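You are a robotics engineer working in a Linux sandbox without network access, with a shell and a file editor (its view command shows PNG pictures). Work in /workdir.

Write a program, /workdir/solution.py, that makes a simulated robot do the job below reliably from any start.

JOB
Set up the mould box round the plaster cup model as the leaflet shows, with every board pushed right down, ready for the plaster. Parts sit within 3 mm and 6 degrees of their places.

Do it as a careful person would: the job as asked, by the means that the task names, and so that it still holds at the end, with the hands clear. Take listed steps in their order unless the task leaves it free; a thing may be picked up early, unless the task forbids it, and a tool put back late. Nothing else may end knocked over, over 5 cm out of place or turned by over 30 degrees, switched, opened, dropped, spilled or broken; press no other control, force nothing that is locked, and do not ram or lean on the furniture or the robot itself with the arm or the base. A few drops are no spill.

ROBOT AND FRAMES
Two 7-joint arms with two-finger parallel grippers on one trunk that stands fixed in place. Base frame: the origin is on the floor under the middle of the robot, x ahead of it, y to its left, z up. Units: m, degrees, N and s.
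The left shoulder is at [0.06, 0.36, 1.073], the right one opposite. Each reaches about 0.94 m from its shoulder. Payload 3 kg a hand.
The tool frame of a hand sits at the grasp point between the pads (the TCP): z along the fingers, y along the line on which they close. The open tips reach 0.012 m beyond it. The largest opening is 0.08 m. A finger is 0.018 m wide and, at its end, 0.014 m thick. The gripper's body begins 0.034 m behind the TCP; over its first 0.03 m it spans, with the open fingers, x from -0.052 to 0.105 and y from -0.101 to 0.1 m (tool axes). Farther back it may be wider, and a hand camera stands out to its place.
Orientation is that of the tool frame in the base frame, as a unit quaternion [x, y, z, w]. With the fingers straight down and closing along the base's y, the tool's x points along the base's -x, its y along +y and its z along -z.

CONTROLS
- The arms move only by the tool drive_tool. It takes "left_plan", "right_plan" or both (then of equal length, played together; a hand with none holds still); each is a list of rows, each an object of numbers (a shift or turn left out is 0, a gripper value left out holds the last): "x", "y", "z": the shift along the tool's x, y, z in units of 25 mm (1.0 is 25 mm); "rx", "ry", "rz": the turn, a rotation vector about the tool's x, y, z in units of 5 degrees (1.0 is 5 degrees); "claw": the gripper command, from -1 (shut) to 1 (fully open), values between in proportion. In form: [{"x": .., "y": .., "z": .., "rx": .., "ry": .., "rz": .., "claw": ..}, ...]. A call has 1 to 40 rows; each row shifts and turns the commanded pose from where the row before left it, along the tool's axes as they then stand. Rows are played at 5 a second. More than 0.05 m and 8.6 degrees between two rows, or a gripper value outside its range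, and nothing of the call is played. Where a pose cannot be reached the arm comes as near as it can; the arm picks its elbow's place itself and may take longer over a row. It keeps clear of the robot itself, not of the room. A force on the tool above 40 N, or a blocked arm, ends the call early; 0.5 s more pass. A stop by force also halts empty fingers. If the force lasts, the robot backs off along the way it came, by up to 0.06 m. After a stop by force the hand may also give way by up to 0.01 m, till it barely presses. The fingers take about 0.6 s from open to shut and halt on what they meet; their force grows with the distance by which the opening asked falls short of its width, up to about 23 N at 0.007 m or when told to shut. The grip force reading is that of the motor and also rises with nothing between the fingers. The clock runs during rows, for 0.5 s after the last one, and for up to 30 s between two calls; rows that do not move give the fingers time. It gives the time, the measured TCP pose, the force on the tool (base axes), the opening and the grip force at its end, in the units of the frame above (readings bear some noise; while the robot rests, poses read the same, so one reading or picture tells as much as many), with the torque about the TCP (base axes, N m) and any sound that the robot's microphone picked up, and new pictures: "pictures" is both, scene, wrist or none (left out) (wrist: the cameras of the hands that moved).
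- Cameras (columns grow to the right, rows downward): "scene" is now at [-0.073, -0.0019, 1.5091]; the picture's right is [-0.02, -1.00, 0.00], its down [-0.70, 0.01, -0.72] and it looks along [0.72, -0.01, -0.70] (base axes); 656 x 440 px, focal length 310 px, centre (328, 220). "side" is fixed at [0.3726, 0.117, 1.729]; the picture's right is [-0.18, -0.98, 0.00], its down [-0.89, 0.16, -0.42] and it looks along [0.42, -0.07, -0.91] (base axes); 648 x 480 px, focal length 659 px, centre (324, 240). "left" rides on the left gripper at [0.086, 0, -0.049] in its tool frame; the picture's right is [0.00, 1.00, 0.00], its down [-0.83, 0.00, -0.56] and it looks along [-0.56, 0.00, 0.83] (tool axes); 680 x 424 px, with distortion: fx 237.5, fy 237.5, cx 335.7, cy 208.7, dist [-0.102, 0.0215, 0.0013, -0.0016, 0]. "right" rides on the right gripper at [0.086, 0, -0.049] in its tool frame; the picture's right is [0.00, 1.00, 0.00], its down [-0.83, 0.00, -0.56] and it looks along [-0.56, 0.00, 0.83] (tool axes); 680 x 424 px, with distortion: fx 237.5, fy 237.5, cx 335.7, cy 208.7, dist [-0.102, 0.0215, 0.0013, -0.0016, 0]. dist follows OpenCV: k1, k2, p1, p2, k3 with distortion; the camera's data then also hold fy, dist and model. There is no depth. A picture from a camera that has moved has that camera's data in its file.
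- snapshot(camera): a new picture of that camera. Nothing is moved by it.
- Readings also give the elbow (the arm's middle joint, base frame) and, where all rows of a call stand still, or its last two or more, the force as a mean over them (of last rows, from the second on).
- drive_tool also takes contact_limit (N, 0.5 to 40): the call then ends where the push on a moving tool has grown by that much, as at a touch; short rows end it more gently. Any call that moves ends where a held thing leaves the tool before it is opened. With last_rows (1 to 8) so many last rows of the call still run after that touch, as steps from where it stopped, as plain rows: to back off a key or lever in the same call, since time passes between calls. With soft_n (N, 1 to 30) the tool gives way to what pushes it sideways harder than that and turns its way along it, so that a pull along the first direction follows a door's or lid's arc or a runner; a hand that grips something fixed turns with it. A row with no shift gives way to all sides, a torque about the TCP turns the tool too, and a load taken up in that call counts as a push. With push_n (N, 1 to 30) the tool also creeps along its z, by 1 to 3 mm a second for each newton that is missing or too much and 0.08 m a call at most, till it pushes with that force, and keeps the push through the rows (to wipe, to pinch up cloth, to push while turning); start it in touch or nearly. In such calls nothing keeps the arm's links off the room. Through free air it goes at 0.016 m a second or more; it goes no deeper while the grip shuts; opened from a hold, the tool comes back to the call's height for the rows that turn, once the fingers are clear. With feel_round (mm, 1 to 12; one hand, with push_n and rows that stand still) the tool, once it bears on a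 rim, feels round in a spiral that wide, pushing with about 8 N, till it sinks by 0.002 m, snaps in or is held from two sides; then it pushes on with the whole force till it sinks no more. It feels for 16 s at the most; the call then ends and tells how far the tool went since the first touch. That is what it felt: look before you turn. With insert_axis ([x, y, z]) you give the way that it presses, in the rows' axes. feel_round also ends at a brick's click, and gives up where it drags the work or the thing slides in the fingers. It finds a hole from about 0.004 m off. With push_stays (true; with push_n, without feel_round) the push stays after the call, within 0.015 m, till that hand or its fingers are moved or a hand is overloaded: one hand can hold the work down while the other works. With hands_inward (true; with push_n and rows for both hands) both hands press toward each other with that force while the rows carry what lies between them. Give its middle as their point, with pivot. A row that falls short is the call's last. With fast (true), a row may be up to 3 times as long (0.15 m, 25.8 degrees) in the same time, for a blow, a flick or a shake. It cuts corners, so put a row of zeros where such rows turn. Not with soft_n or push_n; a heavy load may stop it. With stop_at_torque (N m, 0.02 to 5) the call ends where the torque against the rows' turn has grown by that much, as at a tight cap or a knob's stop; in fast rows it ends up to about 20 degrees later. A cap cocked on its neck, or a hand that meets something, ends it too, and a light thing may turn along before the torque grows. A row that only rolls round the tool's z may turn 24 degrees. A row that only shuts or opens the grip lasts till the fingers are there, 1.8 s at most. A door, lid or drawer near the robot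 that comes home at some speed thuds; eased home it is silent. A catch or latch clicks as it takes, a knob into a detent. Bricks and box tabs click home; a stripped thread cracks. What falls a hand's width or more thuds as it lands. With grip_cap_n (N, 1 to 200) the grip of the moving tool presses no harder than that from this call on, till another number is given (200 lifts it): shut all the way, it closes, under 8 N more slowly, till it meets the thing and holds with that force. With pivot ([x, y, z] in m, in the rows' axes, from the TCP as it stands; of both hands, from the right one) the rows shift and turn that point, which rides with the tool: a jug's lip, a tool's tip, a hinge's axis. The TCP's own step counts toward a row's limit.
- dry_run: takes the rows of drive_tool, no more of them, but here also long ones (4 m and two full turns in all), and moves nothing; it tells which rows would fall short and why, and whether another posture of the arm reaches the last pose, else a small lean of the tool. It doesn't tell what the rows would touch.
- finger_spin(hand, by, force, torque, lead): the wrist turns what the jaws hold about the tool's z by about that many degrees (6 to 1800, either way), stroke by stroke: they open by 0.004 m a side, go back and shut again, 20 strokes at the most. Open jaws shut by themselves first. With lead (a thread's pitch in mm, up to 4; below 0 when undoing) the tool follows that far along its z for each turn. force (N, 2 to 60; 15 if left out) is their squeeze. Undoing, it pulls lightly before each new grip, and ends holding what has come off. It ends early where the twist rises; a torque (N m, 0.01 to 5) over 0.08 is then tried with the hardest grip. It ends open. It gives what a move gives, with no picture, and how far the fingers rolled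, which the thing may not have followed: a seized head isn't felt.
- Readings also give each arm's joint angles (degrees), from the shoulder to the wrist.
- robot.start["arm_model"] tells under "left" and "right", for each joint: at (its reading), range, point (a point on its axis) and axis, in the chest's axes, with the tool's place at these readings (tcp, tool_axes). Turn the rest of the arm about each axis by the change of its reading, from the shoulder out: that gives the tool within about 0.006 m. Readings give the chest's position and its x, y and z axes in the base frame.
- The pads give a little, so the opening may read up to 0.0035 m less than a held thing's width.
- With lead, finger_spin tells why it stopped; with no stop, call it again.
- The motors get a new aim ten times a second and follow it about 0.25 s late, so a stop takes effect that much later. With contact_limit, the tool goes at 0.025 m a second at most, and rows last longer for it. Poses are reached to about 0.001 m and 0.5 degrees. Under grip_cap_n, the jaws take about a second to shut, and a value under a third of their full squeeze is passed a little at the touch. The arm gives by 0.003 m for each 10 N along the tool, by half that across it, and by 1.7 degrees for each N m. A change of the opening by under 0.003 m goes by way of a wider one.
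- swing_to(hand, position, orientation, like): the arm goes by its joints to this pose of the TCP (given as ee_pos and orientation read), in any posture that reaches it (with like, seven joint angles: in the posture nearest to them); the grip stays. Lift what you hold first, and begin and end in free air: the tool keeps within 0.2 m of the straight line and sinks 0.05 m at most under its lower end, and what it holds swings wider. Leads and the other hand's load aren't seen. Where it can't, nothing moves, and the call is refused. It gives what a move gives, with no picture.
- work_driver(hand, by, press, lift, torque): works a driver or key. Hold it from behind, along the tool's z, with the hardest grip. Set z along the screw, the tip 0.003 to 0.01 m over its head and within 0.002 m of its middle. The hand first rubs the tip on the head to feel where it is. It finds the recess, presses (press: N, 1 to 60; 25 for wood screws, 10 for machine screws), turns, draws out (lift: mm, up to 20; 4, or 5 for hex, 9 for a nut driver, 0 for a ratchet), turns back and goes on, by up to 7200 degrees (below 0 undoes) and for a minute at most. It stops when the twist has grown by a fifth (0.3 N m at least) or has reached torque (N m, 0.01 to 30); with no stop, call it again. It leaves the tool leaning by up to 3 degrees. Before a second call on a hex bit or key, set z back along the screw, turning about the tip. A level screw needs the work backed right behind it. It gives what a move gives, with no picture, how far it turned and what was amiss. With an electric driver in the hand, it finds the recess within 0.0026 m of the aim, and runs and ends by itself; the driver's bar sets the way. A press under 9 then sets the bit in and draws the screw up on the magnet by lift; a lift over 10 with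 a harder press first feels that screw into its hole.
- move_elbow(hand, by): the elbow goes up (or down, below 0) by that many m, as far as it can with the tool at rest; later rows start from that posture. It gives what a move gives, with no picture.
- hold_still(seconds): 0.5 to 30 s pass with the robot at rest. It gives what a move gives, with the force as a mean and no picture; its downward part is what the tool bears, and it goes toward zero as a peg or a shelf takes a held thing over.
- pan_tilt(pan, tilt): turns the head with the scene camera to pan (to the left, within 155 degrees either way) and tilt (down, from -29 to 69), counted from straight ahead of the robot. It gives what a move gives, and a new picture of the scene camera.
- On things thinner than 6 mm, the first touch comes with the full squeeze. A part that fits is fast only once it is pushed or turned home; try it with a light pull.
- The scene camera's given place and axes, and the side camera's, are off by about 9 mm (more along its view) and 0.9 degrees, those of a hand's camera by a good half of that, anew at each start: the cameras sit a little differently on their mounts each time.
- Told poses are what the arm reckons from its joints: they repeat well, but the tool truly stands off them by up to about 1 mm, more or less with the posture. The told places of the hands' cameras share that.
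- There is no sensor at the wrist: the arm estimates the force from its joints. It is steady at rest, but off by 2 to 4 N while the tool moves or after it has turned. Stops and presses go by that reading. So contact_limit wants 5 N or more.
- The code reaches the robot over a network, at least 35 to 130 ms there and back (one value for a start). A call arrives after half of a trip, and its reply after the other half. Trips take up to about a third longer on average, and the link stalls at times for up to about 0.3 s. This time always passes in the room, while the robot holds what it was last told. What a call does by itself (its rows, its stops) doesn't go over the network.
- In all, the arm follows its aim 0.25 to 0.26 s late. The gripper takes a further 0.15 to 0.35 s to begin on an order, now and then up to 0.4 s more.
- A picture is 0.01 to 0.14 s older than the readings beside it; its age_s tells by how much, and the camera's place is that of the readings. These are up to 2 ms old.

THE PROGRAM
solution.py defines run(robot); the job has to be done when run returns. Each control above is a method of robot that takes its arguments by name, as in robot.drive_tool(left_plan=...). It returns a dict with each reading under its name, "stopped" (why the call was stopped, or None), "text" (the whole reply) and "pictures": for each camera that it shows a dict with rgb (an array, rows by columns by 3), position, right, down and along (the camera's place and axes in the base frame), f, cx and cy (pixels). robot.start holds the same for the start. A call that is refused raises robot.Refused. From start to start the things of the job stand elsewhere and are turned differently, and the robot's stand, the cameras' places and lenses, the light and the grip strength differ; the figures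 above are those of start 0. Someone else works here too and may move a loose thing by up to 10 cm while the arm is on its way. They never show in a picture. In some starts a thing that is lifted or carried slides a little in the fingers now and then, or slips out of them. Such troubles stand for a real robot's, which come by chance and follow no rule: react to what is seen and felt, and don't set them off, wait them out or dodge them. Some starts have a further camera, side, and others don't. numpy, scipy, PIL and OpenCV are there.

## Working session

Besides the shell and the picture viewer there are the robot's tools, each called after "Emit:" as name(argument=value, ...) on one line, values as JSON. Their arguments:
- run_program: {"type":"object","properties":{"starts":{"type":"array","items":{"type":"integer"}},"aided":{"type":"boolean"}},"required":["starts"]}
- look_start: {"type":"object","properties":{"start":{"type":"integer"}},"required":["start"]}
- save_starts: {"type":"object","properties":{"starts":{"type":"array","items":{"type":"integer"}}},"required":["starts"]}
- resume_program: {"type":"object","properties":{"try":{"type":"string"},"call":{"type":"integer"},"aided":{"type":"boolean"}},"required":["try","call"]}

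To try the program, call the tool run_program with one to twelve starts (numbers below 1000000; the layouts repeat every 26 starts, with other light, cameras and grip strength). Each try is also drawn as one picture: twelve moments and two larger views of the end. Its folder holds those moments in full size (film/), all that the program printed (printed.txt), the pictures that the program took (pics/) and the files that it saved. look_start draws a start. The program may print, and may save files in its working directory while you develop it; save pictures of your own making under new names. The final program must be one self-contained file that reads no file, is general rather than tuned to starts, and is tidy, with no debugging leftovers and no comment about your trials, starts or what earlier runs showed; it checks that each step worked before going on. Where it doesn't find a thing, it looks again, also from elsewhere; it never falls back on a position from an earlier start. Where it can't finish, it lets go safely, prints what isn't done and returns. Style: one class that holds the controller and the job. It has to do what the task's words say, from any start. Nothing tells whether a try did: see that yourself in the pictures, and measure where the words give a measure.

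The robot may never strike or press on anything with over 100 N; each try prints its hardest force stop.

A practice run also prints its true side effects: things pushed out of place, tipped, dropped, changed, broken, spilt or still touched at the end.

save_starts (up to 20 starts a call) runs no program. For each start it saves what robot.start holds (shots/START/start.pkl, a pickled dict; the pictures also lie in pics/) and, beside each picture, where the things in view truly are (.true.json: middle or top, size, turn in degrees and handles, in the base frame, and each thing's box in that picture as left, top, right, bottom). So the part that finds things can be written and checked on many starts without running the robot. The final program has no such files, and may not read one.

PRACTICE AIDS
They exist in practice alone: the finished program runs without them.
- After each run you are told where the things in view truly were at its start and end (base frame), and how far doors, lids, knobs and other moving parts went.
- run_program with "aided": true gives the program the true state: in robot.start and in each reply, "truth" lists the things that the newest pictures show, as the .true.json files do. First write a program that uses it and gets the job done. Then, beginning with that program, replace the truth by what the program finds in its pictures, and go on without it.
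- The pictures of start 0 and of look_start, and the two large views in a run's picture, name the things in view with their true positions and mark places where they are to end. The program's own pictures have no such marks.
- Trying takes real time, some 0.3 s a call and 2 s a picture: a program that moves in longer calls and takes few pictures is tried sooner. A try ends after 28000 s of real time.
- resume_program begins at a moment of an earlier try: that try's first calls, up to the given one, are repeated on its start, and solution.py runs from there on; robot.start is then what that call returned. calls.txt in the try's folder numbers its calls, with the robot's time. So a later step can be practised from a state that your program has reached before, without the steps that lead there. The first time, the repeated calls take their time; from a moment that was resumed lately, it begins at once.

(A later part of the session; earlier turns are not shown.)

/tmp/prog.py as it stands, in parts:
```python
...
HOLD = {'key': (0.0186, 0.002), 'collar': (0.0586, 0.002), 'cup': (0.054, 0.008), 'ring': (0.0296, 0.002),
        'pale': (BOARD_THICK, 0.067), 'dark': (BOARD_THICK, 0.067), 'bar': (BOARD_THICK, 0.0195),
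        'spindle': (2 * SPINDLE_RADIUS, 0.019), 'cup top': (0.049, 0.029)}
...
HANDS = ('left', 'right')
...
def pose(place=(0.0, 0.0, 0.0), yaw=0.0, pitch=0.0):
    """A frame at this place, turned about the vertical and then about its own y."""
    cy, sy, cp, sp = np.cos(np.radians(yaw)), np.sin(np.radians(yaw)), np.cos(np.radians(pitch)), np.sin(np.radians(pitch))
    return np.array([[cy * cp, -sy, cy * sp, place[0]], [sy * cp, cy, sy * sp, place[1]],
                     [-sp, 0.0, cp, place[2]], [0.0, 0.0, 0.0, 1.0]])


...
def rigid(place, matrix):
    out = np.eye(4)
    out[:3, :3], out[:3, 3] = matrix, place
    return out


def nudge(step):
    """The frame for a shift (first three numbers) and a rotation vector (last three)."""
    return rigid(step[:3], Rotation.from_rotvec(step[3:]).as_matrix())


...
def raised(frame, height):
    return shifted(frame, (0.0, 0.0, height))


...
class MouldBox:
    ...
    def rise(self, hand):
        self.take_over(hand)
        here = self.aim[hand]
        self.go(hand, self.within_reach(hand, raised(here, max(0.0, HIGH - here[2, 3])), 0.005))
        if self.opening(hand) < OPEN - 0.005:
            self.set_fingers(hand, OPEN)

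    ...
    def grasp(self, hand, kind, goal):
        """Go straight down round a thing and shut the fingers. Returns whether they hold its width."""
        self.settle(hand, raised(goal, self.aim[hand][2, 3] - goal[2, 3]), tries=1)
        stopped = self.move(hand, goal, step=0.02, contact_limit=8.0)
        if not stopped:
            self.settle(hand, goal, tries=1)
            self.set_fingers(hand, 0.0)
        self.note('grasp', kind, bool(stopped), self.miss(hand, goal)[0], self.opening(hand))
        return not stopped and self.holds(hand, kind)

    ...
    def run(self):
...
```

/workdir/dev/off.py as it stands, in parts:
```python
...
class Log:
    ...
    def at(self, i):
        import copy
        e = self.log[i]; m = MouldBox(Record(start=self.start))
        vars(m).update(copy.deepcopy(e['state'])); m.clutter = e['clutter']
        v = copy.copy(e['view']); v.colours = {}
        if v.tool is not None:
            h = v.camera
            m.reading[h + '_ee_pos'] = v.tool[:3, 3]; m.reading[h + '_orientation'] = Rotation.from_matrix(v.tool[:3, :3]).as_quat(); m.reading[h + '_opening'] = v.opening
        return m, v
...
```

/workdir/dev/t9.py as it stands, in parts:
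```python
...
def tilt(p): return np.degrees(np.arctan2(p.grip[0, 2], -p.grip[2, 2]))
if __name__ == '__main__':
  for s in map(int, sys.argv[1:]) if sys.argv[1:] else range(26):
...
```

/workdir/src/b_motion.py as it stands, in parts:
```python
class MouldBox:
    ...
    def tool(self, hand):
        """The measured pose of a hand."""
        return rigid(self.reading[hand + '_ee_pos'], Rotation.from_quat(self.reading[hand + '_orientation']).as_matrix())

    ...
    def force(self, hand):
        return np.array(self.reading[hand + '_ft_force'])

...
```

```bash
cd /workdir/dev && cat > sim.py <<'E'
# a stand-in robot for catching plain coding errors: ideal moves, ideal vision
from off import *
import copy, random
class Fake:
    class Refused(Exception): pass
    def __init__(s,start):
        s.start=start; s.T={h:rigid(start[h+'_ee_pos'],Rotation.from_quat(start[h+'_orientation']).as_matrix()) for h in HANDS}; s.o={h:.08 for h in HANDS}; s.t=0; s.width=0; s.n=0
    def reply(s,stopped=None):
        r=dict(time=s.t,stopped=stopped,text='')
        for h in HANDS:
            r[h+'_ee_pos']=s.T[h][:3,3].copy(); r[h+'_orientation']=Rotation.from_matrix(s.T[h][:3,:3]).as_quat(); r[h+'_opening']=s.o[h]; r[h+'_ft_force']=[0,0,0]
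        return r
    def drive_tool(s,left_plan=None,right_plan=None,**k):
        s.n+=1
        for h,plan in (('left',left_plan),('right',right_plan)):
            assert plan is None or 1<=len(plan)<=40
            for row in plan or []:
                sh=np.array([row.get(a,0) for a in 'xyz'])*.025; rv=np.radians(5*np.array([row.get('r'+a,0) for a in 'xyz']))
                assert np.linalg.norm(sh)<=.05 and np.degrees(np.linalg.norm(rv))<=8.6,(sh,rv)
                s.T[h]=s.T[h]@nudge(np.r_[sh,rv]); s.t+=.2
                if 'claw' in row: s.o[h]=max((row['claw']+1)*.04,s.width if len(plan)==1 else 0)
        return s.reply()
class Ideal(MouldBox):
    quiet=False
    def note(s,*w):
        if not s.quiet: print('%6.1f'%s.robot.t,*['%.4f'%x if isinstance(x,float) else x for x in w])
    def look(s,h): return Record(tool=s.tool(h),camera=h)
    def locate(s,views,part): return part.frame
    def fit_held(s,view,start): return (start@pose((.004,0,0)) if random.random()<.05 else start),1.0
    def follow_plate(s,*a): return True
    def in_place(s,*a): return True
    def get_ready(s): pass
    def survey(s,h,*a): s.rise(h); s.note('survey')
    def grasp(s,hand,kind,goal):
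        s.robot.width=HOLD[kind][0]; r=super().grasp(hand,kind,goal); s.robot.width=0; return r
    def move(s,hand,*goals,**o):
        if o.get('contact_limit')==10.0 and random.random()<.2: goals=(raised(goals[-1],.008),)
        return super().move(hand,*goals,**o)
def make(run,start,i=None):
    L=Log(run,start); i=i or next(i for i,e in enumerate(L.log) if e['state']['loose'])
    m,_=L.at(i); r=Fake(L.start); j=Ideal(r)
    for k in ('mount','white','plate','leaflet','clutter','loose','middle'): setattr(j,k,getattr(m,k))
    return j
if __name__=='__main__':
    random.seed(1); j=make(sys.argv[1],sys.argv[2]); t=time.time(); j.run(); print(j.robot.t,j.robot.n,time.time()-t)
E
python sim.py 9 104 | cut -c1-150 | tail -48
```

```text
 223.0 PUSH 0 False -0.0000 0.0365 before [ 0. -0.  0.] [ 0.  0. -0.] after [ 0. -0.] [0 0 0]
 225.2 down False -0.0030 [0 0 0]
 226.6 verified True
 230.0 pressed dark 0.0000 0.0000 [0 0 0]
 231.2 home True
 231.2 STEP dark ('right', 0.265760281782859, array([-0.009,  0.   ,  0.079]), 7.016709298534876e-15)
 234.4 hover dark [0. 0. 0.]
 236.0 hover dark [0. 0. 0.]
 237.4 grasp dark False [ 0. -0. -0.] 0.0090
 237.4 taken [0. 0. 0.] 1.0000
 240.8 held 0.0040 1.0000 0.0090
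 246.2 put back [ 0.    -0.     0.002]
 247.4 STEP dark ('right', 0.265760281782859, array([-0.009,  0.   ,  0.079]), 7.016709298534876e-15)
 249.0 hover dark [0. 0. 0.]
 250.6 hover dark [0. 0. 0.]
 252.0 grasp dark False [0. 0. 0.] 0.0090
 252.0 taken [0. 0. 0.] 1.0000
 255.4 held 0.0000 1.0000 0.0090
 255.4 plate True [0. 0. 0.] 0.0000
 256.0 held 0.0000 1.0000 0.0090
 256.0 plate True [0. 0. 0.] 0.0000
 259.2 PUSH 0 False 0.0080 0.0470 before [-0.  0.  0.] [0. 0. 0.] after [-0.  0.] [0 0 0]
 261.4 held 0.0000 1.0000 0.0090
 261.4 plate True [0. 0. 0.] 0.0000
 265.2 PUSH 1 False -0.0000 0.0470 before [-0.  0.  0.] [0. 0. 0.] after [-0.  0.] [0 0 0]
 265.2 held 0.0000 1.0000 0.0090
 265.2 plate True [0. 0. 0.] 0.0000
 266.8 PUSH 1 False -0.0000 0.0365 before [-0.  0.  0.] [0. 0. 0.] after [-0.  0.] [0 0 0]
 269.0 down False -0.0030 [0 0 0]
 270.2 verified True
 273.6 pressed dark 0.0000 0.0000 [0 0 0]
 274.8 home True
 280.6 pressed pale 0.0000 0.0000 [0 0 0]
 286.0 pressed pale 0.0000 0.0000 [0 0 0]
 287.2 STEP bar ('right', 1.248352159599885, array([-0.036 ,  0.    ,  0.0315]), 7.016709298534876e-15)
 290.8 hover bar [0. 0. 0.]
 292.4 hover bar [0. 0. 0.]
 293.8 grasp bar False [ 0. -0. -0.] 0.0090
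 293.8 taken [0. 0. 0.] 1.0000
 298.6 held 0.0000 1.0000 0.0090
 298.6 plate True [0. 0. 0.] 0.0000
 299.2 held 0.0000 1.0000 0.0090
 299.2 plate True [0. 0. 0.] 0.0000
 301.6 PUSH 0 False -0.0030 -0.0030 before [ 0. -0.  0.] [-0.  0. -0.] after [ 0. -0.] [0 0 0]
 303.0 verified True
 306.6 pressed bar 0.0000 0.0000 [0 0 0]
 307.8 home True
311.1999999999909 251 2.9503860473632812
```

Emit:
run_program(starts=[116,117,118,119,120,121,122,123,124,125,126,127], aided=true)

```text
start 116: the program ran to its end; ended at 712 s after 457 calls; force stops 0; side effects: none; picture: runs/010_start116/film.png
truly, at the start (base frame, m): casting plate middle [0.778, 0.082, 0.769], turned -89.0 degrees; mould key middle [0.821, 0.29, 0.748], turned -64.0 degrees; mould key middle [0.758, 0.208, 0.748], turned -72.0 degrees; mould key middle [0.713, 0.226, 0.748], turned -81.0 degrees; mould key middle [0.877, 0.241, 0.748], turned -103.0 degrees; pouring collar middle [0.643, 0.259, 0.746], turned -103.0 degrees; plaster cup model middle [0.607, 0.118, 0.766], turned -105.0 degrees; foot ring middle [0.628, 0.03, 0.745], turned -62.0 degrees; pale cottle board middle [0.695, -0.079, 0.788], turned 0.0 degrees; dark cottle board middle [0.695, -0.116, 0.788], turned 0.0 degrees; pale cottle board middle [0.695, -0.153, 0.788], turned 0.0 degrees; dark cottle board middle [0.695, -0.19, 0.788], turned 0.0 degrees; bridge bar middle [0.694, -0.042, 0.763], turned 0.0 degrees; board rack middle [0.695, -0.116, 0.751], turned -90.0 degrees; colour pot middle [0.715, 0.392, 0.75], turned -84.0 degrees
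truly, at the end (base frame, m): casting plate middle [0.653, 0.14, 0.769], turned -83.0 degrees; mould key middle [0.686, 0.182, 0.772], turned -101.0 degrees; mould key middle [0.621, 0.099, 0.772], turned -65.0 degrees; mould key middle [0.695, 0.108, 0.772], turned -90.0 degrees; mould key middle [0.612, 0.172, 0.772], turned -156.0 degrees; pouring collar middle [0.653, 0.14, 0.77], turned -109.0 degrees; plaster cup model middle [0.653, 0.14, 0.802], turned -141.0 degrees; foot ring middle [0.653, 0.14, 0.826], turned 38.0 degrees; pale cottle board middle [0.713, 0.148, 0.801], turned -83.0 degrees; dark cottle board middle [0.661, 0.081, 0.802], turned 7.0 degrees; pale cottle board middle [0.594, 0.133, 0.801], turned 97.0 degrees; dark cottle board middle [0.646, 0.199, 0.801], turned 7.0 degrees; bridge bar middle [0.653, 0.14, 0.849], turned 97.0 degrees; brown mailer right front ear middle [0.616, 0.547, 0.741], turned to -0.0 degrees (shut 90.0, open 0.0); colour pot middle [0.715, 0.392, 0.75], turned -84.0 degrees; brown mailer right inner wall middle [0.697, 0.484, 0.741], turned to 0.0 degrees (shut 90.0, open 0.0)
truly, parts that move: brown mailer right front ear turns from 90 (shut) to 0 (open) degrees: -0 at the start, -0 to -0 on the way, -0 at the end; brown mailer right inner wall turns from 90 (shut) to 0 (open) degrees: 0 at the start, 0 to 0 on the way, 0 at the end

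start 117: the program ran to its end; ended at 546 s after 379 calls; force stops 0; side effects: none; picture: runs/010_start117/film.png
truly, at the start (base frame, m): casting plate middle [0.783, 0.101, 0.769], turned -85.0 degrees; mould key middle [0.728, 0.225, 0.748], turned -104.0 degrees; mould key middle [0.79, 0.248, 0.748], turned -85.0 degrees; mould key middle [0.912, 0.193, 0.748], turned -74.0 degrees; mould key middle [0.846, 0.257, 0.748], turned -111.0 degrees; pouring collar middle [0.612, 0.231, 0.746], turned -71.0 degrees; plaster cup model middle [0.622, 0.092, 0.766], turned -98.0 degrees; foot ring middle [0.602, 0.013, 0.745], turned -85.0 degrees; pale cottle board middle [0.697, -0.104, 0.788], turned 21.0 degrees; dark cottle board middle [0.711, -0.138, 0.788], turned 21.0 degrees; pale cottle board middle [0.724, -0.173, 0.788], turned 21.0 degrees; dark cottle board middle [0.737, -0.207, 0.788], turned 21.0 degrees; bridge bar middle [0.684, -0.069, 0.763], turned 21.0 degrees; colour pot middle [0.715, 0.392, 0.75], turned -84.0 degrees; brown mailer right inner wall middle [0.697, 0.484, 0.741], turned to 0.0 degrees (shut 90.0, open 0.0); colour pot middle [0.805, 0.39, 0.75], turned -84.0 degrees
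truly, at the end (base frame, m): casting plate middle [0.675, 0.096, 0.769], turned -80.0 degrees; mould key middle [0.705, 0.138, 0.772], turned -109.0 degrees; mould key middle [0.717, 0.066, 0.772], turned -87.0 degrees; mould key middle [0.632, 0.125, 0.772], turned -64.0 degrees; mould key middle [0.644, 0.053, 0.772], turned -161.0 degrees; pouring collar middle [0.675, 0.096, 0.77], turned -69.0 degrees; plaster cup model middle [0.675, 0.096, 0.802], turned -137.0 degrees; foot ring middle [0.675, 0.096, 0.826], turned -66.0 degrees; pale cottle board middle [0.733, 0.106, 0.801], turned 100.0 degrees; dark cottle board middle [0.685, 0.037, 0.801], turned 10.0 degrees; pale cottle board middle [0.616, 0.085, 0.801], turned 100.0 degrees; dark cottle board middle [0.664, 0.154, 0.802], turned 10.0 degrees; bridge bar middle [0.674, 0.095, 0.849], turned 100.0 degrees; brown mailer right front ear middle [0.616, 0.547, 0.741], turned to -0.0 degrees (shut 90.0, open 0.0); colour pot middle [0.715, 0.392, 0.75], turned -84.0 degrees; brown mailer right inner wall middle [0.697, 0.484, 0.741], turned to 0.0 degrees (shut 90.0, open 0.0)
truly, parts that move: brown mailer right inner wall turns from 90 (shut) to 0 (open) degrees: 0 at the start, 0 to 0 on the way, 0 at the end; brown mailer right front ear turns from 90 (shut) to 0 (open) degrees: -0 at the start, -0 to -0 on the way, -0 at the end

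start 118: the program ran to its end; ended at 648 s after 426 calls; force stops 0; side effects: none; picture: runs/010_start118/film.png
truly, at the start (base frame, m): casting plate middle [0.776, 0.087, 0.769], turned -90.0 degrees; mould key middle [0.743, 0.212, 0.748], turned -98.0 degrees; mould key middle [0.922, 0.165, 0.748], turned -59.0 degrees; mould key middle [0.805, 0.224, 0.748], turned -120.0 degrees; mould key middle [0.856, 0.285, 0.748], turned -92.0 degrees; pouring collar middle [0.62, 0.216, 0.746], turned -64.0 degrees; plaster cup model middle [0.629, 0.113, 0.766], turned -68.0 degrees; foot ring middle [0.652, -0.082, 0.745], turned -61.0 degrees; pale cottle board middle [0.772, -0.118, 0.788], turned 4.0 degrees; dark cottle board middle [0.775, -0.155, 0.788], turned 4.0 degrees; pale cottle board middle [0.777, -0.192, 0.788], turned 4.0 degrees; dark cottle board middle [0.779, -0.229, 0.788], turned 4.0 degrees; bridge bar middle [0.77, -0.081, 0.763], turned 4.0 degrees; colour pot middle [0.715, 0.392, 0.75], turned -84.0 degrees; colour pot middle [0.805, 0.39, 0.75], turned -84.0 degrees; brown mailer right inner wall middle [0.697, 0.484, 0.741], turned to 0.0 degrees (shut 90.0, open 0.0)
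truly, at the end (base frame, m): casting plate middle [0.677, 0.039, 0.769], turned -95.0 degrees; mould key middle [0.717, 0.073, 0.772], turned -103.0 degrees; mould key middle [0.643, 0.079, 0.772], turned -154.0 degrees; mould key middle [0.71, -0.001, 0.772], turned -124.0 degrees; mould key middle [0.637, 0.005, 0.772], turned -172.0 degrees; pouring collar middle [0.677, 0.039, 0.77], turned -83.0 degrees; plaster cup model middle [0.676, 0.039, 0.802], turned -96.0 degrees; foot ring middle [0.676, 0.039, 0.826], turned 13.0 degrees; pale cottle board middle [0.736, 0.034, 0.801], turned 85.0 degrees; dark cottle board middle [0.672, -0.02, 0.801], turned -5.0 degrees; pale cottle board middle [0.617, 0.045, 0.801], turned 85.0 degrees; dark cottle board middle [0.682, 0.099, 0.801], turned -5.0 degrees; bridge bar middle [0.677, 0.039, 0.849], turned -95.0 degrees; brown mailer right front ear middle [0.615, 0.547, 0.741], turned to -0.0 degrees (shut 90.0, open 0.0); colour pot middle [0.715, 0.392, 0.75], turned -84.0 degrees; brown mailer right inner wall middle [0.697, 0.484, 0.741], turned to 0.0 degrees (shut 90.0, open 0.0)
truly, parts that move: brown mailer right inner wall turns from 90 (shut) to 0 (open) degrees: 0 at the start, 0 to 0 on the way, 0 at the end; brown mailer right front ear turns from 90 (shut) to 0 (open) degrees: -0 at the start, -0 to -0 on the way, -0 at the end

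start 119: the program ran to its end; ended at 651 s after 426 calls; force stops 0; side effects: none; picture: runs/010_start119/film.png
truly, at the start (base frame, m): casting plate middle [0.797, 0.089, 0.769], turned -85.0 degrees; mould key middle [0.84, 0.282, 0.748], turned -75.0 degrees; mould key middle [0.769, 0.275, 0.748], turned -90.0 degrees; mould key middle [0.799, 0.213, 0.748], turned -107.0 degrees; mould key middle [0.894, 0.278, 0.748], turned -72.0 degrees; pouring collar middle [0.625, 0.241, 0.746], turned -57.0 degrees; plaster cup model middle [0.619, 0.108, 0.766], turned -94.0 degrees; foot ring middle [0.638, 0.015, 0.745], turned -82.0 degrees; pale cottle board middle [0.752, -0.107, 0.788], turned -33.0 degrees; dark cottle board middle [0.732, -0.138, 0.788], turned -33.0 degrees; pale cottle board middle [0.712, -0.169, 0.788], turned -33.0 degrees; dark cottle board middle [0.693, -0.2, 0.788], turned -33.0 degrees; bridge bar middle [0.772, -0.076, 0.763], turned -33.0 degrees; board rack middle [0.732, -0.138, 0.751], turned -123.0 degrees; colour pot middle [0.715, 0.392, 0.75], turned -84.0 degrees; brown mailer right inner wall middle [0.697, 0.484, 0.741], turned to 0.0 degrees (shut 90.0, open 0.0)
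truly, at the end (base frame, m): casting plate middle [0.657, 0.066, 0.769], turned -80.0 degrees; mould key middle [0.687, 0.109, 0.772], turned -111.0 degrees; mould key middle [0.7, 0.037, 0.772], turned -102.0 degrees; mould key middle [0.615, 0.096, 0.772], turned -113.0 degrees; mould key middle [0.628, 0.023, 0.772], turned 29.0 degrees; pouring collar middle [0.658, 0.067, 0.77], turned -62.0 degrees; plaster cup model middle [0.657, 0.066, 0.802], turned -159.0 degrees; foot ring middle [0.658, 0.066, 0.826], turned -132.0 degrees; pale cottle board middle [0.599, 0.056, 0.801], turned -80.0 degrees; dark cottle board middle [0.647, 0.125, 0.801], turned -170.0 degrees; pale cottle board middle [0.716, 0.077, 0.801], turned -80.0 degrees; dark cottle board middle [0.668, 0.008, 0.801], turned -170.0 degrees; bridge bar middle [0.657, 0.066, 0.849], turned -80.0 degrees; brown mailer right front ear middle [0.616, 0.547, 0.741], turned to -0.0 degrees (shut 90.0, open 0.0); colour pot middle [0.715, 0.392, 0.75], turned -84.0 degrees; brown mailer right inner wall middle [0.697, 0.484, 0.741], turned to 0.0 degrees (shut 90.0, open 0.0)
truly, parts that move: brown mailer right inner wall turns from 90 (shut) to 0 (open) degrees: 0 at the start, 0 to 0 on the way, 0 at the end; brown mailer right front ear turns from 90 (shut) to 0 (open) degrees: -0 at the start, -0 to -0 on the way, -0 at the end; brown mailer right lid wing turns from 90 (shut) to 0 (open) degrees: 0 at the start, 0 to 0 on the way, 0 at the end

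start 120: the program ran to its end; ended at 579 s after 390 calls; force stops 0; side effects: none; picture: runs/010_start120/film.png
truly, at the start (base frame, m): casting plate middle [0.822, 0.095, 0.769], turned -83.0 degrees; mould key middle [0.851, 0.265, 0.748], turned -103.0 degrees; mould key middle [0.748, 0.236, 0.748], turned -77.0 degrees; mould key middle [0.851, 0.226, 0.748], turned -83.0 degrees; mould key middle [0.915, 0.251, 0.748], turned -96.0 degrees; pouring collar middle [0.609, 0.241, 0.746], turned -88.0 degrees; plaster cup model middle [0.649, 0.094, 0.766], turned -63.0 degrees; foot ring middle [0.623, 0.026, 0.745], turned -87.0 degrees; pale cottle board middle [0.69, -0.088, 0.788], turned 0.0 degrees; dark cottle board middle [0.69, -0.125, 0.788], turned 0.0 degrees; pale cottle board middle [0.69, -0.162, 0.788], turned 0.0 degrees; dark cottle board middle [0.69, -0.199, 0.788], turned 0.0 degrees; bridge bar middle [0.69, -0.051, 0.763], turned 0.0 degrees; board rack middle [0.69, -0.125, 0.751], turned -90.0 degrees; colour pot middle [0.715, 0.392, 0.75], turned -84.0 degrees; colour pot middle [0.805, 0.39, 0.75], turned -84.0 degrees
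truly, at the end (base frame, m): casting plate middle [0.653, 0.139, 0.769], turned -85.0 degrees; mould key middle [0.687, 0.179, 0.772], turned -128.0 degrees; mould key middle [0.694, 0.105, 0.772], turned -56.0 degrees; mould key middle [0.62, 0.098, 0.772], turned -17.0 degrees; mould key middle [0.613, 0.172, 0.772], turned 133.0 degrees; pouring collar middle [0.654, 0.139, 0.77], turned -98.0 degrees; plaster cup model middle [0.653, 0.139, 0.802], turned -115.0 degrees; foot ring middle [0.654, 0.14, 0.826], turned -79.0 degrees; pale cottle board middle [0.713, 0.145, 0.801], turned -85.0 degrees; dark cottle board middle [0.659, 0.08, 0.802], turned 5.0 degrees; pale cottle board middle [0.594, 0.134, 0.801], turned 95.0 degrees; dark cottle board middle [0.648, 0.198, 0.801], turned 5.0 degrees; bridge bar middle [0.654, 0.139, 0.849], turned 96.0 degrees; brown mailer right front ear middle [0.616, 0.547, 0.741], turned to -0.0 degrees (shut 90.0, open 0.0); colour pot middle [0.715, 0.392, 0.75], turned -84.0 degrees; brown mailer right inner wall middle [0.697, 0.484, 0.741], turned to 0.0 degrees (shut 90.0, open 0.0)
truly, parts that move: brown mailer right front ear turns from 90 (shut) to 0 (open) degrees: -0 at the start, -0 to -0 on the way, -0 at the end; brown mailer right inner wall turns from 90 (shut) to 0 (open) degrees: 0 at the start, 0 to 0 on the way, 0 at the end

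start 121: the program ran to its end; ended at 1205 s after 669 calls; force stops 0; side effects: none; picture: runs/010_start121/film.png
truly, at the start (base frame, m): casting plate middle [0.776, 0.09, 0.769], turned -90.0 degrees; mould key middle [0.643, 0.18, 0.748], turned -80.0 degrees; mould key middle [0.682, 0.222, 0.748], turned -66.0 degrees; mould key middle [0.788, 0.214, 0.748], turned -96.0 degrees; mould key middle [0.905, 0.226, 0.748], turned -116.0 degrees; pouring collar middle [0.75, 0.291, 0.746], turned -79.0 degrees; plaster cup model middle [0.606, 0.124, 0.766], turned -97.0 degrees; foot ring middle [0.629, -0.051, 0.745], turned -84.0 degrees; pale cottle board middle [0.774, -0.111, 0.788], turned 9.0 degrees; dark cottle board middle [0.779, -0.148, 0.788], turned 9.0 degrees; pale cottle board middle [0.785, -0.185, 0.788], turned 9.0 degrees; dark cottle board middle [0.79, -0.221, 0.788], turned 9.0 degrees; bridge bar middle [0.768, -0.075, 0.763], turned 9.0 degrees; board rack middle [0.779, -0.148, 0.751], turned -81.0 degrees; colour pot middle [0.715, 0.392, 0.75], turned -84.0 degrees; brown mailer right inner wall middle [0.697, 0.484, 0.741], turned to 0.0 degrees (shut 90.0, open 0.0)
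truly, at the end (base frame, m): casting plate middle [0.671, 0.047, 0.769], turned -94.0 degrees; mould key middle [0.632, 0.013, 0.772], turned -155.0 degrees; mould key middle [0.706, 0.008, 0.772], turned -73.0 degrees; mould key middle [0.711, 0.082, 0.772], turned -101.0 degrees; mould key middle [0.637, 0.087, 0.772], turned -92.0 degrees; pouring collar middle [0.671, 0.047, 0.77], turned -112.0 degrees; plaster cup model middle [0.671, 0.048, 0.802], turned -98.0 degrees; foot ring middle [0.671, 0.048, 0.826], turned -67.0 degrees; pale cottle board middle [0.806, 0.0, 0.768], turned 56.0 degrees; dark cottle board middle [0.779, -0.148, 0.788], turned 9.0 degrees; pale cottle board middle [0.73, 0.043, 0.801], turned 86.0 degrees; dark cottle board middle [0.79, -0.221, 0.788], turned 9.0 degrees; bridge bar middle [0.768, -0.076, 0.763], turned 9.0 degrees; brown mailer right front ear middle [0.616, 0.547, 0.741], turned to -0.0 degrees (shut 90.0, open 0.0); colour pot middle [0.715, 0.392, 0.75], turned -84.0 degrees; brown mailer right inner wall middle [0.697, 0.484, 0.741], turned to 0.0 degrees (shut 90.0, open 0.0)
truly, parts that move: brown mailer right inner wall turns from 90 (shut) to 0 (open) degrees: 0 at the start, 0 to 0 on the way, 0 at the end; brown mailer right front ear turns from 90 (shut) to 0 (open) degrees: -0 at the start, -0 to -0 on the way, -0 at the end
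Not finished: the pale could not be put in place

start 122: the program ran to its end; ended at 624 s after 385 calls; force stops 0; side effects: none; picture: runs/010_start122/film.png
truly, at the start (base frame, m): casting plate middle [0.686, -0.092, 0.769], turned -179.0 degrees; mould key middle [0.877, -0.044, 0.748], turned -160.0 degrees; mould key middle [0.801, 0.03, 0.748], turned 168.0 degrees; mould key middle [0.803, -0.26, 0.748], turned -174.0 degrees; mould key middle [0.814, -0.094, 0.748], turned 154.0 degrees; pouring collar middle [0.874, 0.028, 0.746], turned 172.0 degrees; plaster cup model middle [0.699, 0.066, 0.766], turned -157.0 degrees; foot ring middle [0.585, 0.098, 0.745], turned -175.0 degrees; pale cottle board middle [0.498, -0.022, 0.788], turned -75.0 degrees; dark cottle board middle [0.463, -0.032, 0.788], turned -75.0 degrees; pale cottle board middle [0.427, -0.042, 0.788], turned -75.0 degrees; dark cottle board middle [0.391, -0.052, 0.788], turned -75.0 degrees; bridge bar middle [0.534, -0.012, 0.763], turned -75.0 degrees; mould box leaflet middle [0.65, -0.413, 0.873], turned 180.0 degrees; board rack middle [0.463, -0.032, 0.751], turned -165.0 degrees
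truly, at the end (base frame, m): casting plate middle [0.686, -0.092, 0.769], turned -180.0 degrees; mould key middle [0.649, -0.055, 0.772], turned 81.0 degrees; mould key middle [0.723, -0.055, 0.772], turned 61.0 degrees; mould key middle [0.649, -0.129, 0.772], turned -37.0 degrees; mould key middle [0.724, -0.128, 0.772], turned 5.0 degrees; pouring collar middle [0.687, -0.092, 0.77], turned -167.0 degrees; plaster cup model middle [0.686, -0.092, 0.802], turned -153.0 degrees; foot ring middle [0.686, -0.092, 0.826], turned -145.0 degrees; pale cottle board middle [0.686, -0.032, 0.801], turned -180.0 degrees; dark cottle board middle [0.627, -0.092, 0.802], turned -90.0 degrees; pale cottle board middle [0.687, -0.151, 0.801], turned -180.0 degrees; dark cottle board middle [0.746, -0.091, 0.801], turned -90.0 degrees; bridge bar middle [0.687, -0.091, 0.849], turned 0.0 degrees; mould box leaflet middle [0.65, -0.413, 0.873], turned 180.0 degrees
truly, parts that move: brown mailer right inner wall turns from 90 (shut) to 0 (open) degrees: 0 at the start, 0 to 0 on the way, 0 at the end

start 123: the program ran to its end; ended at 792 s after 507 calls; force stops 1, the hardest at 40 N; side effects: none; picture: runs/010_start123/film.png
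truly, at the start (base frame, m): casting plate middle [0.812, 0.075, 0.769], turned -82.0 degrees; mould key middle [0.663, 0.183, 0.748], turned -102.0 degrees; mould key middle [0.771, 0.217, 0.748], turned -64.0 degrees; mould key middle [0.794, 0.279, 0.748], turned -118.0 degrees; mould key middle [0.854, 0.262, 0.748], turned -92.0 degrees; pouring collar middle [0.665, 0.271, 0.746], turned -64.0 degrees; plaster cup model middle [0.653, 0.113, 0.766], turned -69.0 degrees; foot ring middle [0.665, 0.016, 0.745], turned -88.0 degrees; pale cottle board middle [0.709, -0.124, 0.788], turned -14.0 degrees; dark cottle board middle [0.7, -0.16, 0.788], turned -14.0 degrees; pale cottle board middle [0.691, -0.196, 0.788], turned -14.0 degrees; dark cottle board middle [0.682, -0.232, 0.788], turned -14.0 degrees; bridge bar middle [0.718, -0.088, 0.763], turned -14.0 degrees; board rack middle [0.7, -0.16, 0.751], turned -104.0 degrees; colour pot middle [0.715, 0.392, 0.75], turned -84.0 degrees; brown mailer right inner wall middle [0.697, 0.484, 0.741], turned to 0.0 degrees (shut 90.0, open 0.0)
truly, at the end (base frame, m): casting plate middle [0.662, 0.049, 0.769], turned -82.0 degrees; mould key middle [0.631, 0.007, 0.772], turned -139.0 degrees; mould key middle [0.704, 0.018, 0.772], turned -41.0 degrees; mould key middle [0.693, 0.091, 0.772], turned -155.0 degrees; mould key middle [0.62, 0.081, 0.772], turned -132.0 degrees; pouring collar middle [0.662, 0.049, 0.77], turned -71.0 degrees; plaster cup model middle [0.662, 0.049, 0.802], turned -120.0 degrees; foot ring middle [0.662, 0.049, 0.826], turned 160.0 degrees; pale cottle board middle [0.721, 0.059, 0.801], turned 98.0 degrees; dark cottle board middle [0.671, -0.009, 0.801], turned 8.0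 degrees; pale cottle board middle [0.603, 0.041, 0.801], turned 98.0 degrees; dark cottle board middle [0.654, 0.108, 0.801], turned 8.0 degrees; bridge bar middle [0.662, 0.049, 0.849], turned -82.0 degrees; brown mailer right front ear middle [0.616, 0.547, 0.741], turned to -0.0 degrees (shut 90.0, open 0.0); colour pot middle [0.715, 0.392, 0.75], turned -84.0 degrees; brown mailer right inner wall middle [0.697, 0.484, 0.741], turned to 0.0 degrees (shut 90.0, open 0.0)
truly, parts that move: brown mailer right inner wall turns from 90 (shut) to 0 (open) degrees: 0 at the start, 0 to 0 on the way, 0 at the end; brown mailer right front ear turns from 90 (shut) to 0 (open) degrees: -0 at the start, -0 to -0 on the way, -0 at the end

start 124: the program ran to its end; ended at 625 s after 428 calls; force stops 0; side effects: none; picture: runs/010_start124/film.png
truly, at the start (base frame, m): casting plate middle [0.815, 0.073, 0.769], turned -74.0 degrees; mould key middle [0.732, 0.268, 0.748], turned -87.0 degrees; mould key middle [0.756, 0.218, 0.748], turned -110.0 degrees; mould key middle [0.812, 0.28, 0.748], turned -76.0 degrees; mould key middle [0.91, 0.23, 0.748], turned -71.0 degrees; pouring collar middle [0.665, 0.266, 0.746], turned -69.0 degrees; plaster cup model middle [0.597, 0.121, 0.766], turned -103.0 degrees; foot ring middle [0.647, -0.002, 0.745], turned -87.0 degrees; pale cottle board middle [0.704, -0.127, 0.788], turned -8.0 degrees; dark cottle board middle [0.699, -0.164, 0.788], turned -8.0 degrees; pale cottle board middle [0.694, -0.2, 0.788], turned -8.0 degrees; dark cottle board middle [0.688, -0.237, 0.788], turned -8.0 degrees; bridge bar middle [0.71, -0.09, 0.763], turned -8.0 degrees; board rack middle [0.699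, -0.164, 0.751], turned -98.0 degrees; colour pot middle [0.715, 0.392, 0.75], turned -84.0 degrees; colour pot middle [0.805, 0.39, 0.75], turned -84.0 degrees
truly, at the end (base frame, m): casting plate middle [0.669, 0.085, 0.769], turned -77.0 degrees; mould key middle [0.696, 0.13, 0.772], turned -104.0 degrees; mould key middle [0.713, 0.057, 0.772], turned -111.0 degrees; mould key middle [0.641, 0.04, 0.772], turned -151.0 degrees; mould key middle [0.624, 0.112, 0.772], turned -28.0 degrees; pouring collar middle [0.669, 0.084, 0.77], turned -68.0 degrees; plaster cup model middle [0.669, 0.085, 0.802], turned -147.0 degrees; foot ring middle [0.669, 0.085, 0.826], turned -176.0 degrees; pale cottle board middle [0.727, 0.099, 0.801], turned 103.0 degrees; dark cottle board middle [0.683, 0.027, 0.802], turned 13.0 degrees; pale cottle board middle [0.611, 0.071, 0.801], turned 103.0 degrees; dark cottle board middle [0.655, 0.143, 0.801], turned 13.0 degrees; bridge bar middle [0.669, 0.085, 0.849], turned -76.0 degrees; brown mailer right front ear middle [0.615, 0.547, 0.741], turned to -0.0 degrees (shut 90.0, open 0.0); colour pot middle [0.715, 0.392, 0.75], turned -84.0 degrees; brown mailer right inner wall middle [0.697, 0.484, 0.741], turned to 0.0 degrees (shut 90.0, open 0.0)
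truly, parts that move: brown mailer right front ear turns from 90 (shut) to 0 (open) degrees: -0 at the start, -0 to -0 on the way, -0 at the end; brown mailer right inner wall turns from 90 (shut) to 0 (open) degrees: 0 at the start, 0 to 0 on the way, 0 at the end

start 125: the program ran to its end; ended at 1219 s after 796 calls; force stops 0; side effects: mb rack tipped; mb rack on the floor; mb dark0 on the floor; mb bridge on the floor; picture: runs/010_start125/film.png
truly, at the start (base frame, m): casting plate middle [0.806, 0.082, 0.769], turned -107.0 degrees; mould key middle [0.773, 0.271, 0.748], turned -60.0 degrees; mould key middle [0.705, 0.233, 0.748], turned -99.0 degrees; mould key middle [0.784, 0.226, 0.748], turned -112.0 degrees; mould key middle [0.864, 0.26, 0.748], turned -119.0 degrees; pouring collar middle [0.63, 0.227, 0.746], turned -61.0 degrees; plaster cup model middle [0.643, 0.084, 0.766], turned -90.0 degrees; foot ring middle [0.673, -0.093, 0.745], turned -124.0 degrees; pale cottle board middle [0.799, -0.121, 0.788], turned 13.0 degrees; dark cottle board middle [0.807, -0.157, 0.788], turned 13.0 degrees; pale cottle board middle [0.816, -0.193, 0.788], turned 13.0 degrees; dark cottle board middle [0.824, -0.229, 0.788], turned 13.0 degrees; bridge bar middle [0.791, -0.085, 0.763], turned 13.0 degrees; colour pot middle [0.715, 0.392, 0.75], turned -84.0 degrees; board rack middle [0.807, -0.157, 0.751], turned -77.0 degrees; colour pot middle [0.805, 0.39, 0.75], turned -84.0 degrees
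truly, at the end (base frame, m): casting plate middle [0.677, 0.045, 0.769], turned -105.0 degrees; mould key middle [0.722, 0.071, 0.772], turned -15.0 degrees; mould key middle [0.703, 0.0, 0.772], turned -79.0 degrees; mould key middle [0.632, 0.019, 0.772], turned -124.0 degrees; mould key middle [0.651, 0.091, 0.772], turned -168.0 degrees; pouring collar middle [0.677, 0.045, 0.77], turned -91.0 degrees; plaster cup model middle [0.677, 0.045, 0.802], turned -105.0 degrees; foot ring middle [0.677, 0.045, 0.826], turned 150.0 degrees; pale cottle board middle [0.937, -0.263, 0.744], turned 111.0 degrees; dark cottle board middle [1.125, -0.534, 0.004], turned 16.0 degrees; pale cottle board middle [0.639, 0.055, 0.798], turned 75.0 degrees; dark cottle board middle [0.843, -0.272, 0.75], turned 13.0 degrees; bridge bar middle [0.627, -0.588, 0.004], turned -24.0 degrees; brown mailer right front ear middle [0.616, 0.547, 0.741], turned to -0.0 degrees (shut 90.0, open 0.0); colour pot middle [0.715, 0.392, 0.75], turned -84.0 degrees; brown mailer right inner wall middle [0.697, 0.484, 0.741], turned to 0.0 degrees (shut 90.0, open 0.0)
truly, parts that move: brown mailer right front ear turns from 90 (shut) to 0 (open) degrees: -0 at the start, -0 to -0 on the way, -0 at the end; brown mailer right inner wall turns from 90 (shut) to 0 (open) degrees: 0 at the start, 0 to 0 on the way, 0 at the end
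Not finished: the dark could not be put in place

start 126: the program ran to its end; ended at 775 s after 509 calls; force stops 0; side effects: none; picture: runs/010_start126/film.png
truly, at the start (base frame, m): casting plate middle [0.792, 0.087, 0.769], turned -83.0 degrees; mould key middle [0.735, 0.221, 0.748], turned -88.0 degrees; mould key middle [0.852, 0.278, 0.748], turned -50.0 degrees; mould key middle [0.756, 0.263, 0.748], turned -120.0 degrees; mould key middle [0.923, 0.255, 0.748], turned -127.0 degrees; pouring collar middle [0.604, 0.211, 0.746], turned -84.0 degrees; plaster cup model middle [0.635, 0.123, 0.766], turned -102.0 degrees; foot ring middle [0.638, -0.015, 0.745], turned -117.0 degrees; pale cottle board middle [0.72, -0.12, 0.788], turned -11.0 degrees; dark cottle board middle [0.713, -0.156, 0.788], turned -11.0 degrees; pale cottle board middle [0.707, -0.193, 0.788], turned -11.0 degrees; dark cottle board middle [0.7, -0.229, 0.788], turned -11.0 degrees; bridge bar middle [0.727, -0.084, 0.763], turned -11.0 degrees; board rack middle [0.713, -0.156, 0.751], turned -101.0 degrees; colour pot middle [0.715, 0.392, 0.75], turned -84.0 degrees; brown mailer right inner wall middle [0.697, 0.484, 0.741], turned to 0.0 degrees (shut 90.0, open 0.0)
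truly, at the end (base frame, m): casting plate middle [0.661, 0.049, 0.769], turned -73.0 degrees; mould key middle [0.636, 0.003, 0.772], turned -85.0 degrees; mould key middle [0.707, 0.025, 0.772], turned -62.0 degrees; mould key middle [0.685, 0.095, 0.772], turned -133.0 degrees; mould key middle [0.615, 0.074, 0.772], turned 115.0 degrees; pouring collar middle [0.661, 0.049, 0.77], turned -82.0 degrees; plaster cup model middle [0.661, 0.049, 0.802], turned -164.0 degrees; foot ring middle [0.66, 0.048, 0.826], turned -100.0 degrees; pale cottle board middle [0.718, 0.067, 0.801], turned 107.0 degrees; dark cottle board middle [0.678, -0.008, 0.801], turned 17.0 degrees; pale cottle board middle [0.604, 0.032, 0.801], turned 107.0 degrees; dark cottle board middle [0.644, 0.106, 0.801], turned 17.0 degrees; bridge bar middle [0.661, 0.049, 0.849], turned -73.0 degrees; brown mailer right front ear middle [0.616, 0.547, 0.741], turned to -0.0 degrees (shut 90.0, open 0.0); colour pot middle [0.715, 0.392, 0.75], turned -84.0 degrees; brown mailer right inner wall middle [0.697, 0.484, 0.741], turned to 0.0 degrees (shut 90.0, open 0.0)
truly, parts that move: brown mailer right inner wall turns from 90 (shut) to 0 (open) degrees: 0 at the start, 0 to 0 on the way, 0 at the end; brown mailer right front ear turns from 90 (shut) to 0 (open) degrees: -0 at the start, -0 to -0 on the way, -0 at the end; brown mailer right lid wing turns from 90 (shut) to 0 (open) degrees: 0 at the start, 0 to 0 on the way, 0 at the end

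start 127: the program ran to its end; ended at 910 s after 459 calls; force stops 0; side effects: none; picture: runs/010_start127/film.png
truly, at the start (base frame, m): casting plate middle [0.814, 0.094, 0.769], turned -95.0 degrees; mould key middle [0.771, 0.279, 0.748], turned -99.0 degrees; mould key middle [0.849, 0.279, 0.748], turned -92.0 degrees; mould key middle [0.826, 0.227, 0.748], turned -94.0 degrees; mould key middle [0.885, 0.242, 0.748], turned -94.0 degrees; pouring collar middle [0.657, 0.232, 0.746], turned -56.0 degrees; plaster cup model middle [0.623, 0.104, 0.766], turned -51.0 degrees; foot ring middle [0.607, 0.029, 0.745], turned -93.0 degrees; pale cottle board middle [0.791, -0.099, 0.788], turned 10.0 degrees; dark cottle board middle [0.797, -0.135, 0.788], turned 10.0 degrees; pale cottle board middle [0.804, -0.172, 0.788], turned 10.0 degrees; dark cottle board middle [0.811, -0.208, 0.788], turned 10.0 degrees; bridge bar middle [0.784, -0.063, 0.763], turned 10.0 degrees; colour pot middle [0.715, 0.392, 0.75], turned -84.0 degrees; board rack middle [0.797, -0.135, 0.751], turned -80.0 degrees; brown mailer right inner wall middle [0.697, 0.484, 0.741], turned to 0.0 degrees (shut 90.0, open 0.0)
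truly, at the end (base frame, m): casting plate middle [0.75, 0.094, 0.769], turned -99.0 degrees; mould key middle [0.78, 0.051, 0.772], turned -123.0 degrees; mould key middle [0.707, 0.063, 0.772], turned -161.0 degrees; mould key middle [0.792, 0.125, 0.772], turned -133.0 degrees; mould key middle [0.719, 0.136, 0.772], turned -147.0 degrees; pouring collar middle [0.75, 0.094, 0.77], turned -80.0 degrees; plaster cup model middle [0.75, 0.094, 0.802], turned -90.0 degrees; foot ring middle [0.75, 0.094, 0.826], turned -117.0 degrees; pale cottle board middle [0.791, -0.099, 0.788], turned 10.0 degrees; dark cottle board middle [0.797, -0.135, 0.788], turned 10.0 degrees; pale cottle board middle [0.804, -0.172, 0.788], turned 10.0 degrees; dark cottle board middle [0.811, -0.208, 0.788], turned 10.0 degrees; bridge bar middle [0.784, -0.063, 0.763], turned 10.0 degrees; brown mailer right front ear middle [0.615, 0.547, 0.741], turned to -0.0 degrees (shut 90.0, open 0.0); colour pot middle [0.715, 0.392, 0.75], turned -84.0 degrees; brown mailer right inner wall middle [0.697, 0.484, 0.741], turned to 0.0 degrees (shut 90.0, open 0.0)
truly, parts that move: brown mailer right inner wall turns from 90 (shut) to 0 (open) degrees: 0 at the start, 0 to 0 on the way, 0 at the end; brown mailer right front ear turns from 90 (shut) to 0 (open) degrees: -0 at the start, -0 to -0 on the way, -0 at the end
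Not finished: the pale could not be put in place
```

```bash
cd /workdir && python dev/pushes.py 10
```

```text
116 <S> ~ key. key. key. key. col. cup. rin. ~ pal.p pal<BACK> pal.p dar<LEFT><S> dar.<BACK> dar..d4P4.7P3.3pp dar..d-0p ~ bar<LEFT><S> bar.p | 706.3s
117 <S> ~ key,6,6,7. key. key. key. col. cup. rin. ~ pal,3.p pal.p dar..d4p dar..d-1p ~ bar.p | 540.9s
118 <S> ~ key. key,4,5. key. ~ key. col. cup. ~ rin. ~ pal.p pal.p dar..d-0p dar..d-0p bar<BACK> bar<BACK> bar<BACK> bar.p | 643.5s
119 <S> ~ key<S> key. key,4,4,5,6,6. key. ~ key. col. cup. rin. ~ pal.p pal.p dar..d4P3.4P1.3pp dar..d0p bar.p | 645.9s
120 <S> ~ key. key,5. key. key. col. cup. rin. ~ pal,2.p pal.p dar..d-1p dar..d4P3.6ppp ~ bar<BACK> bar.p | 573.1s
121 <S> ~ key,5<BACK> key<S> key,5,5. key,5,5,5,5,6,4,5. key. key. col,31. cup<BACK> cup,19. ~ rin. ~ pal<LEFT><S!><S!><S!> pal<BACK> pal.p<S!><S!><S!><S!><S!><S!><S!><S!><S!><S!><S!><S!><S!><S!><S!><S!><S!><S!><S!><S!><S!><S!><S!><S!> | 1185.4s
     Not finished: the pale could not be put in place
122 <S> key. key. key<noHover><S> key,5. key. col,32. cup. rin. pal.p pal,4,2.p dar<noHover>..d-0p dar..d4P4.0ppp bar.p | 619.1s
123 <S> ~ key,5<BACK> key. key,6. key,5,5,5<BACK> key. key. col<LEFT><S> col. cup. rin. ~ pal.p pal.P2.4<40N>ppp dar..d4P4.6P4.2pp dar<LEFT><S> dar..d4P4.7P4.2pp bar<BACK> bar.p | 787.9s
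124 <S> ~ key,6,6,6. key<S> key,5. key,5. key. col. cup. rin. ~ pal.p pal,3.p dar<BACK> dar..d-0p dar..d-1p ~ bar.p | 620.2s
125 <S> ~ key,5. key. key<BACK> key,5. key. col. cup<BACK> cup. ~ rin<LEFT><S> rin. ~ pal,3.p pal.p dar.,42,42,42,42,42,42,42,42<BACK> dar<BACK> dar.,40,43,41,41,43,42,42,42<BACK> dar.,42,42,42,42,41,41,41,41<BACK> dar.,41,41,42,42,41,41,41,41<BACK> dar.,41,41,41,41,42,41,42,41<BACK> dar.,42,41,41,41,41,42,41,41<BACK> dar<noHover><noHover><S!><S!><S!> | 1200.7s
     Not finished: the dark could not be put in place
126 <S> ~ key,6,6,6. key,5,5,5. key. key. col. cup,20. ~ rin. ~ pal.p pal.p dar,49<BACK> dar<BACK> dar..d-0ppp dar<LEFT><S> dar<BACK> dar..d4P2.9P2.8P1.5p bar.p | 770.0s
127 <S!><S!><S!> ~ key. key,6. key. key. col. cup. rin.<S!><S!><S!><S!><S!><S!><S!><S!><S!><S!><S!><S!><S!><S!><S!><S!><S!><S!><S!><S!><S!><S!><S!><S!> | 891.6s
     Not finished: the pale could not be put in place
```

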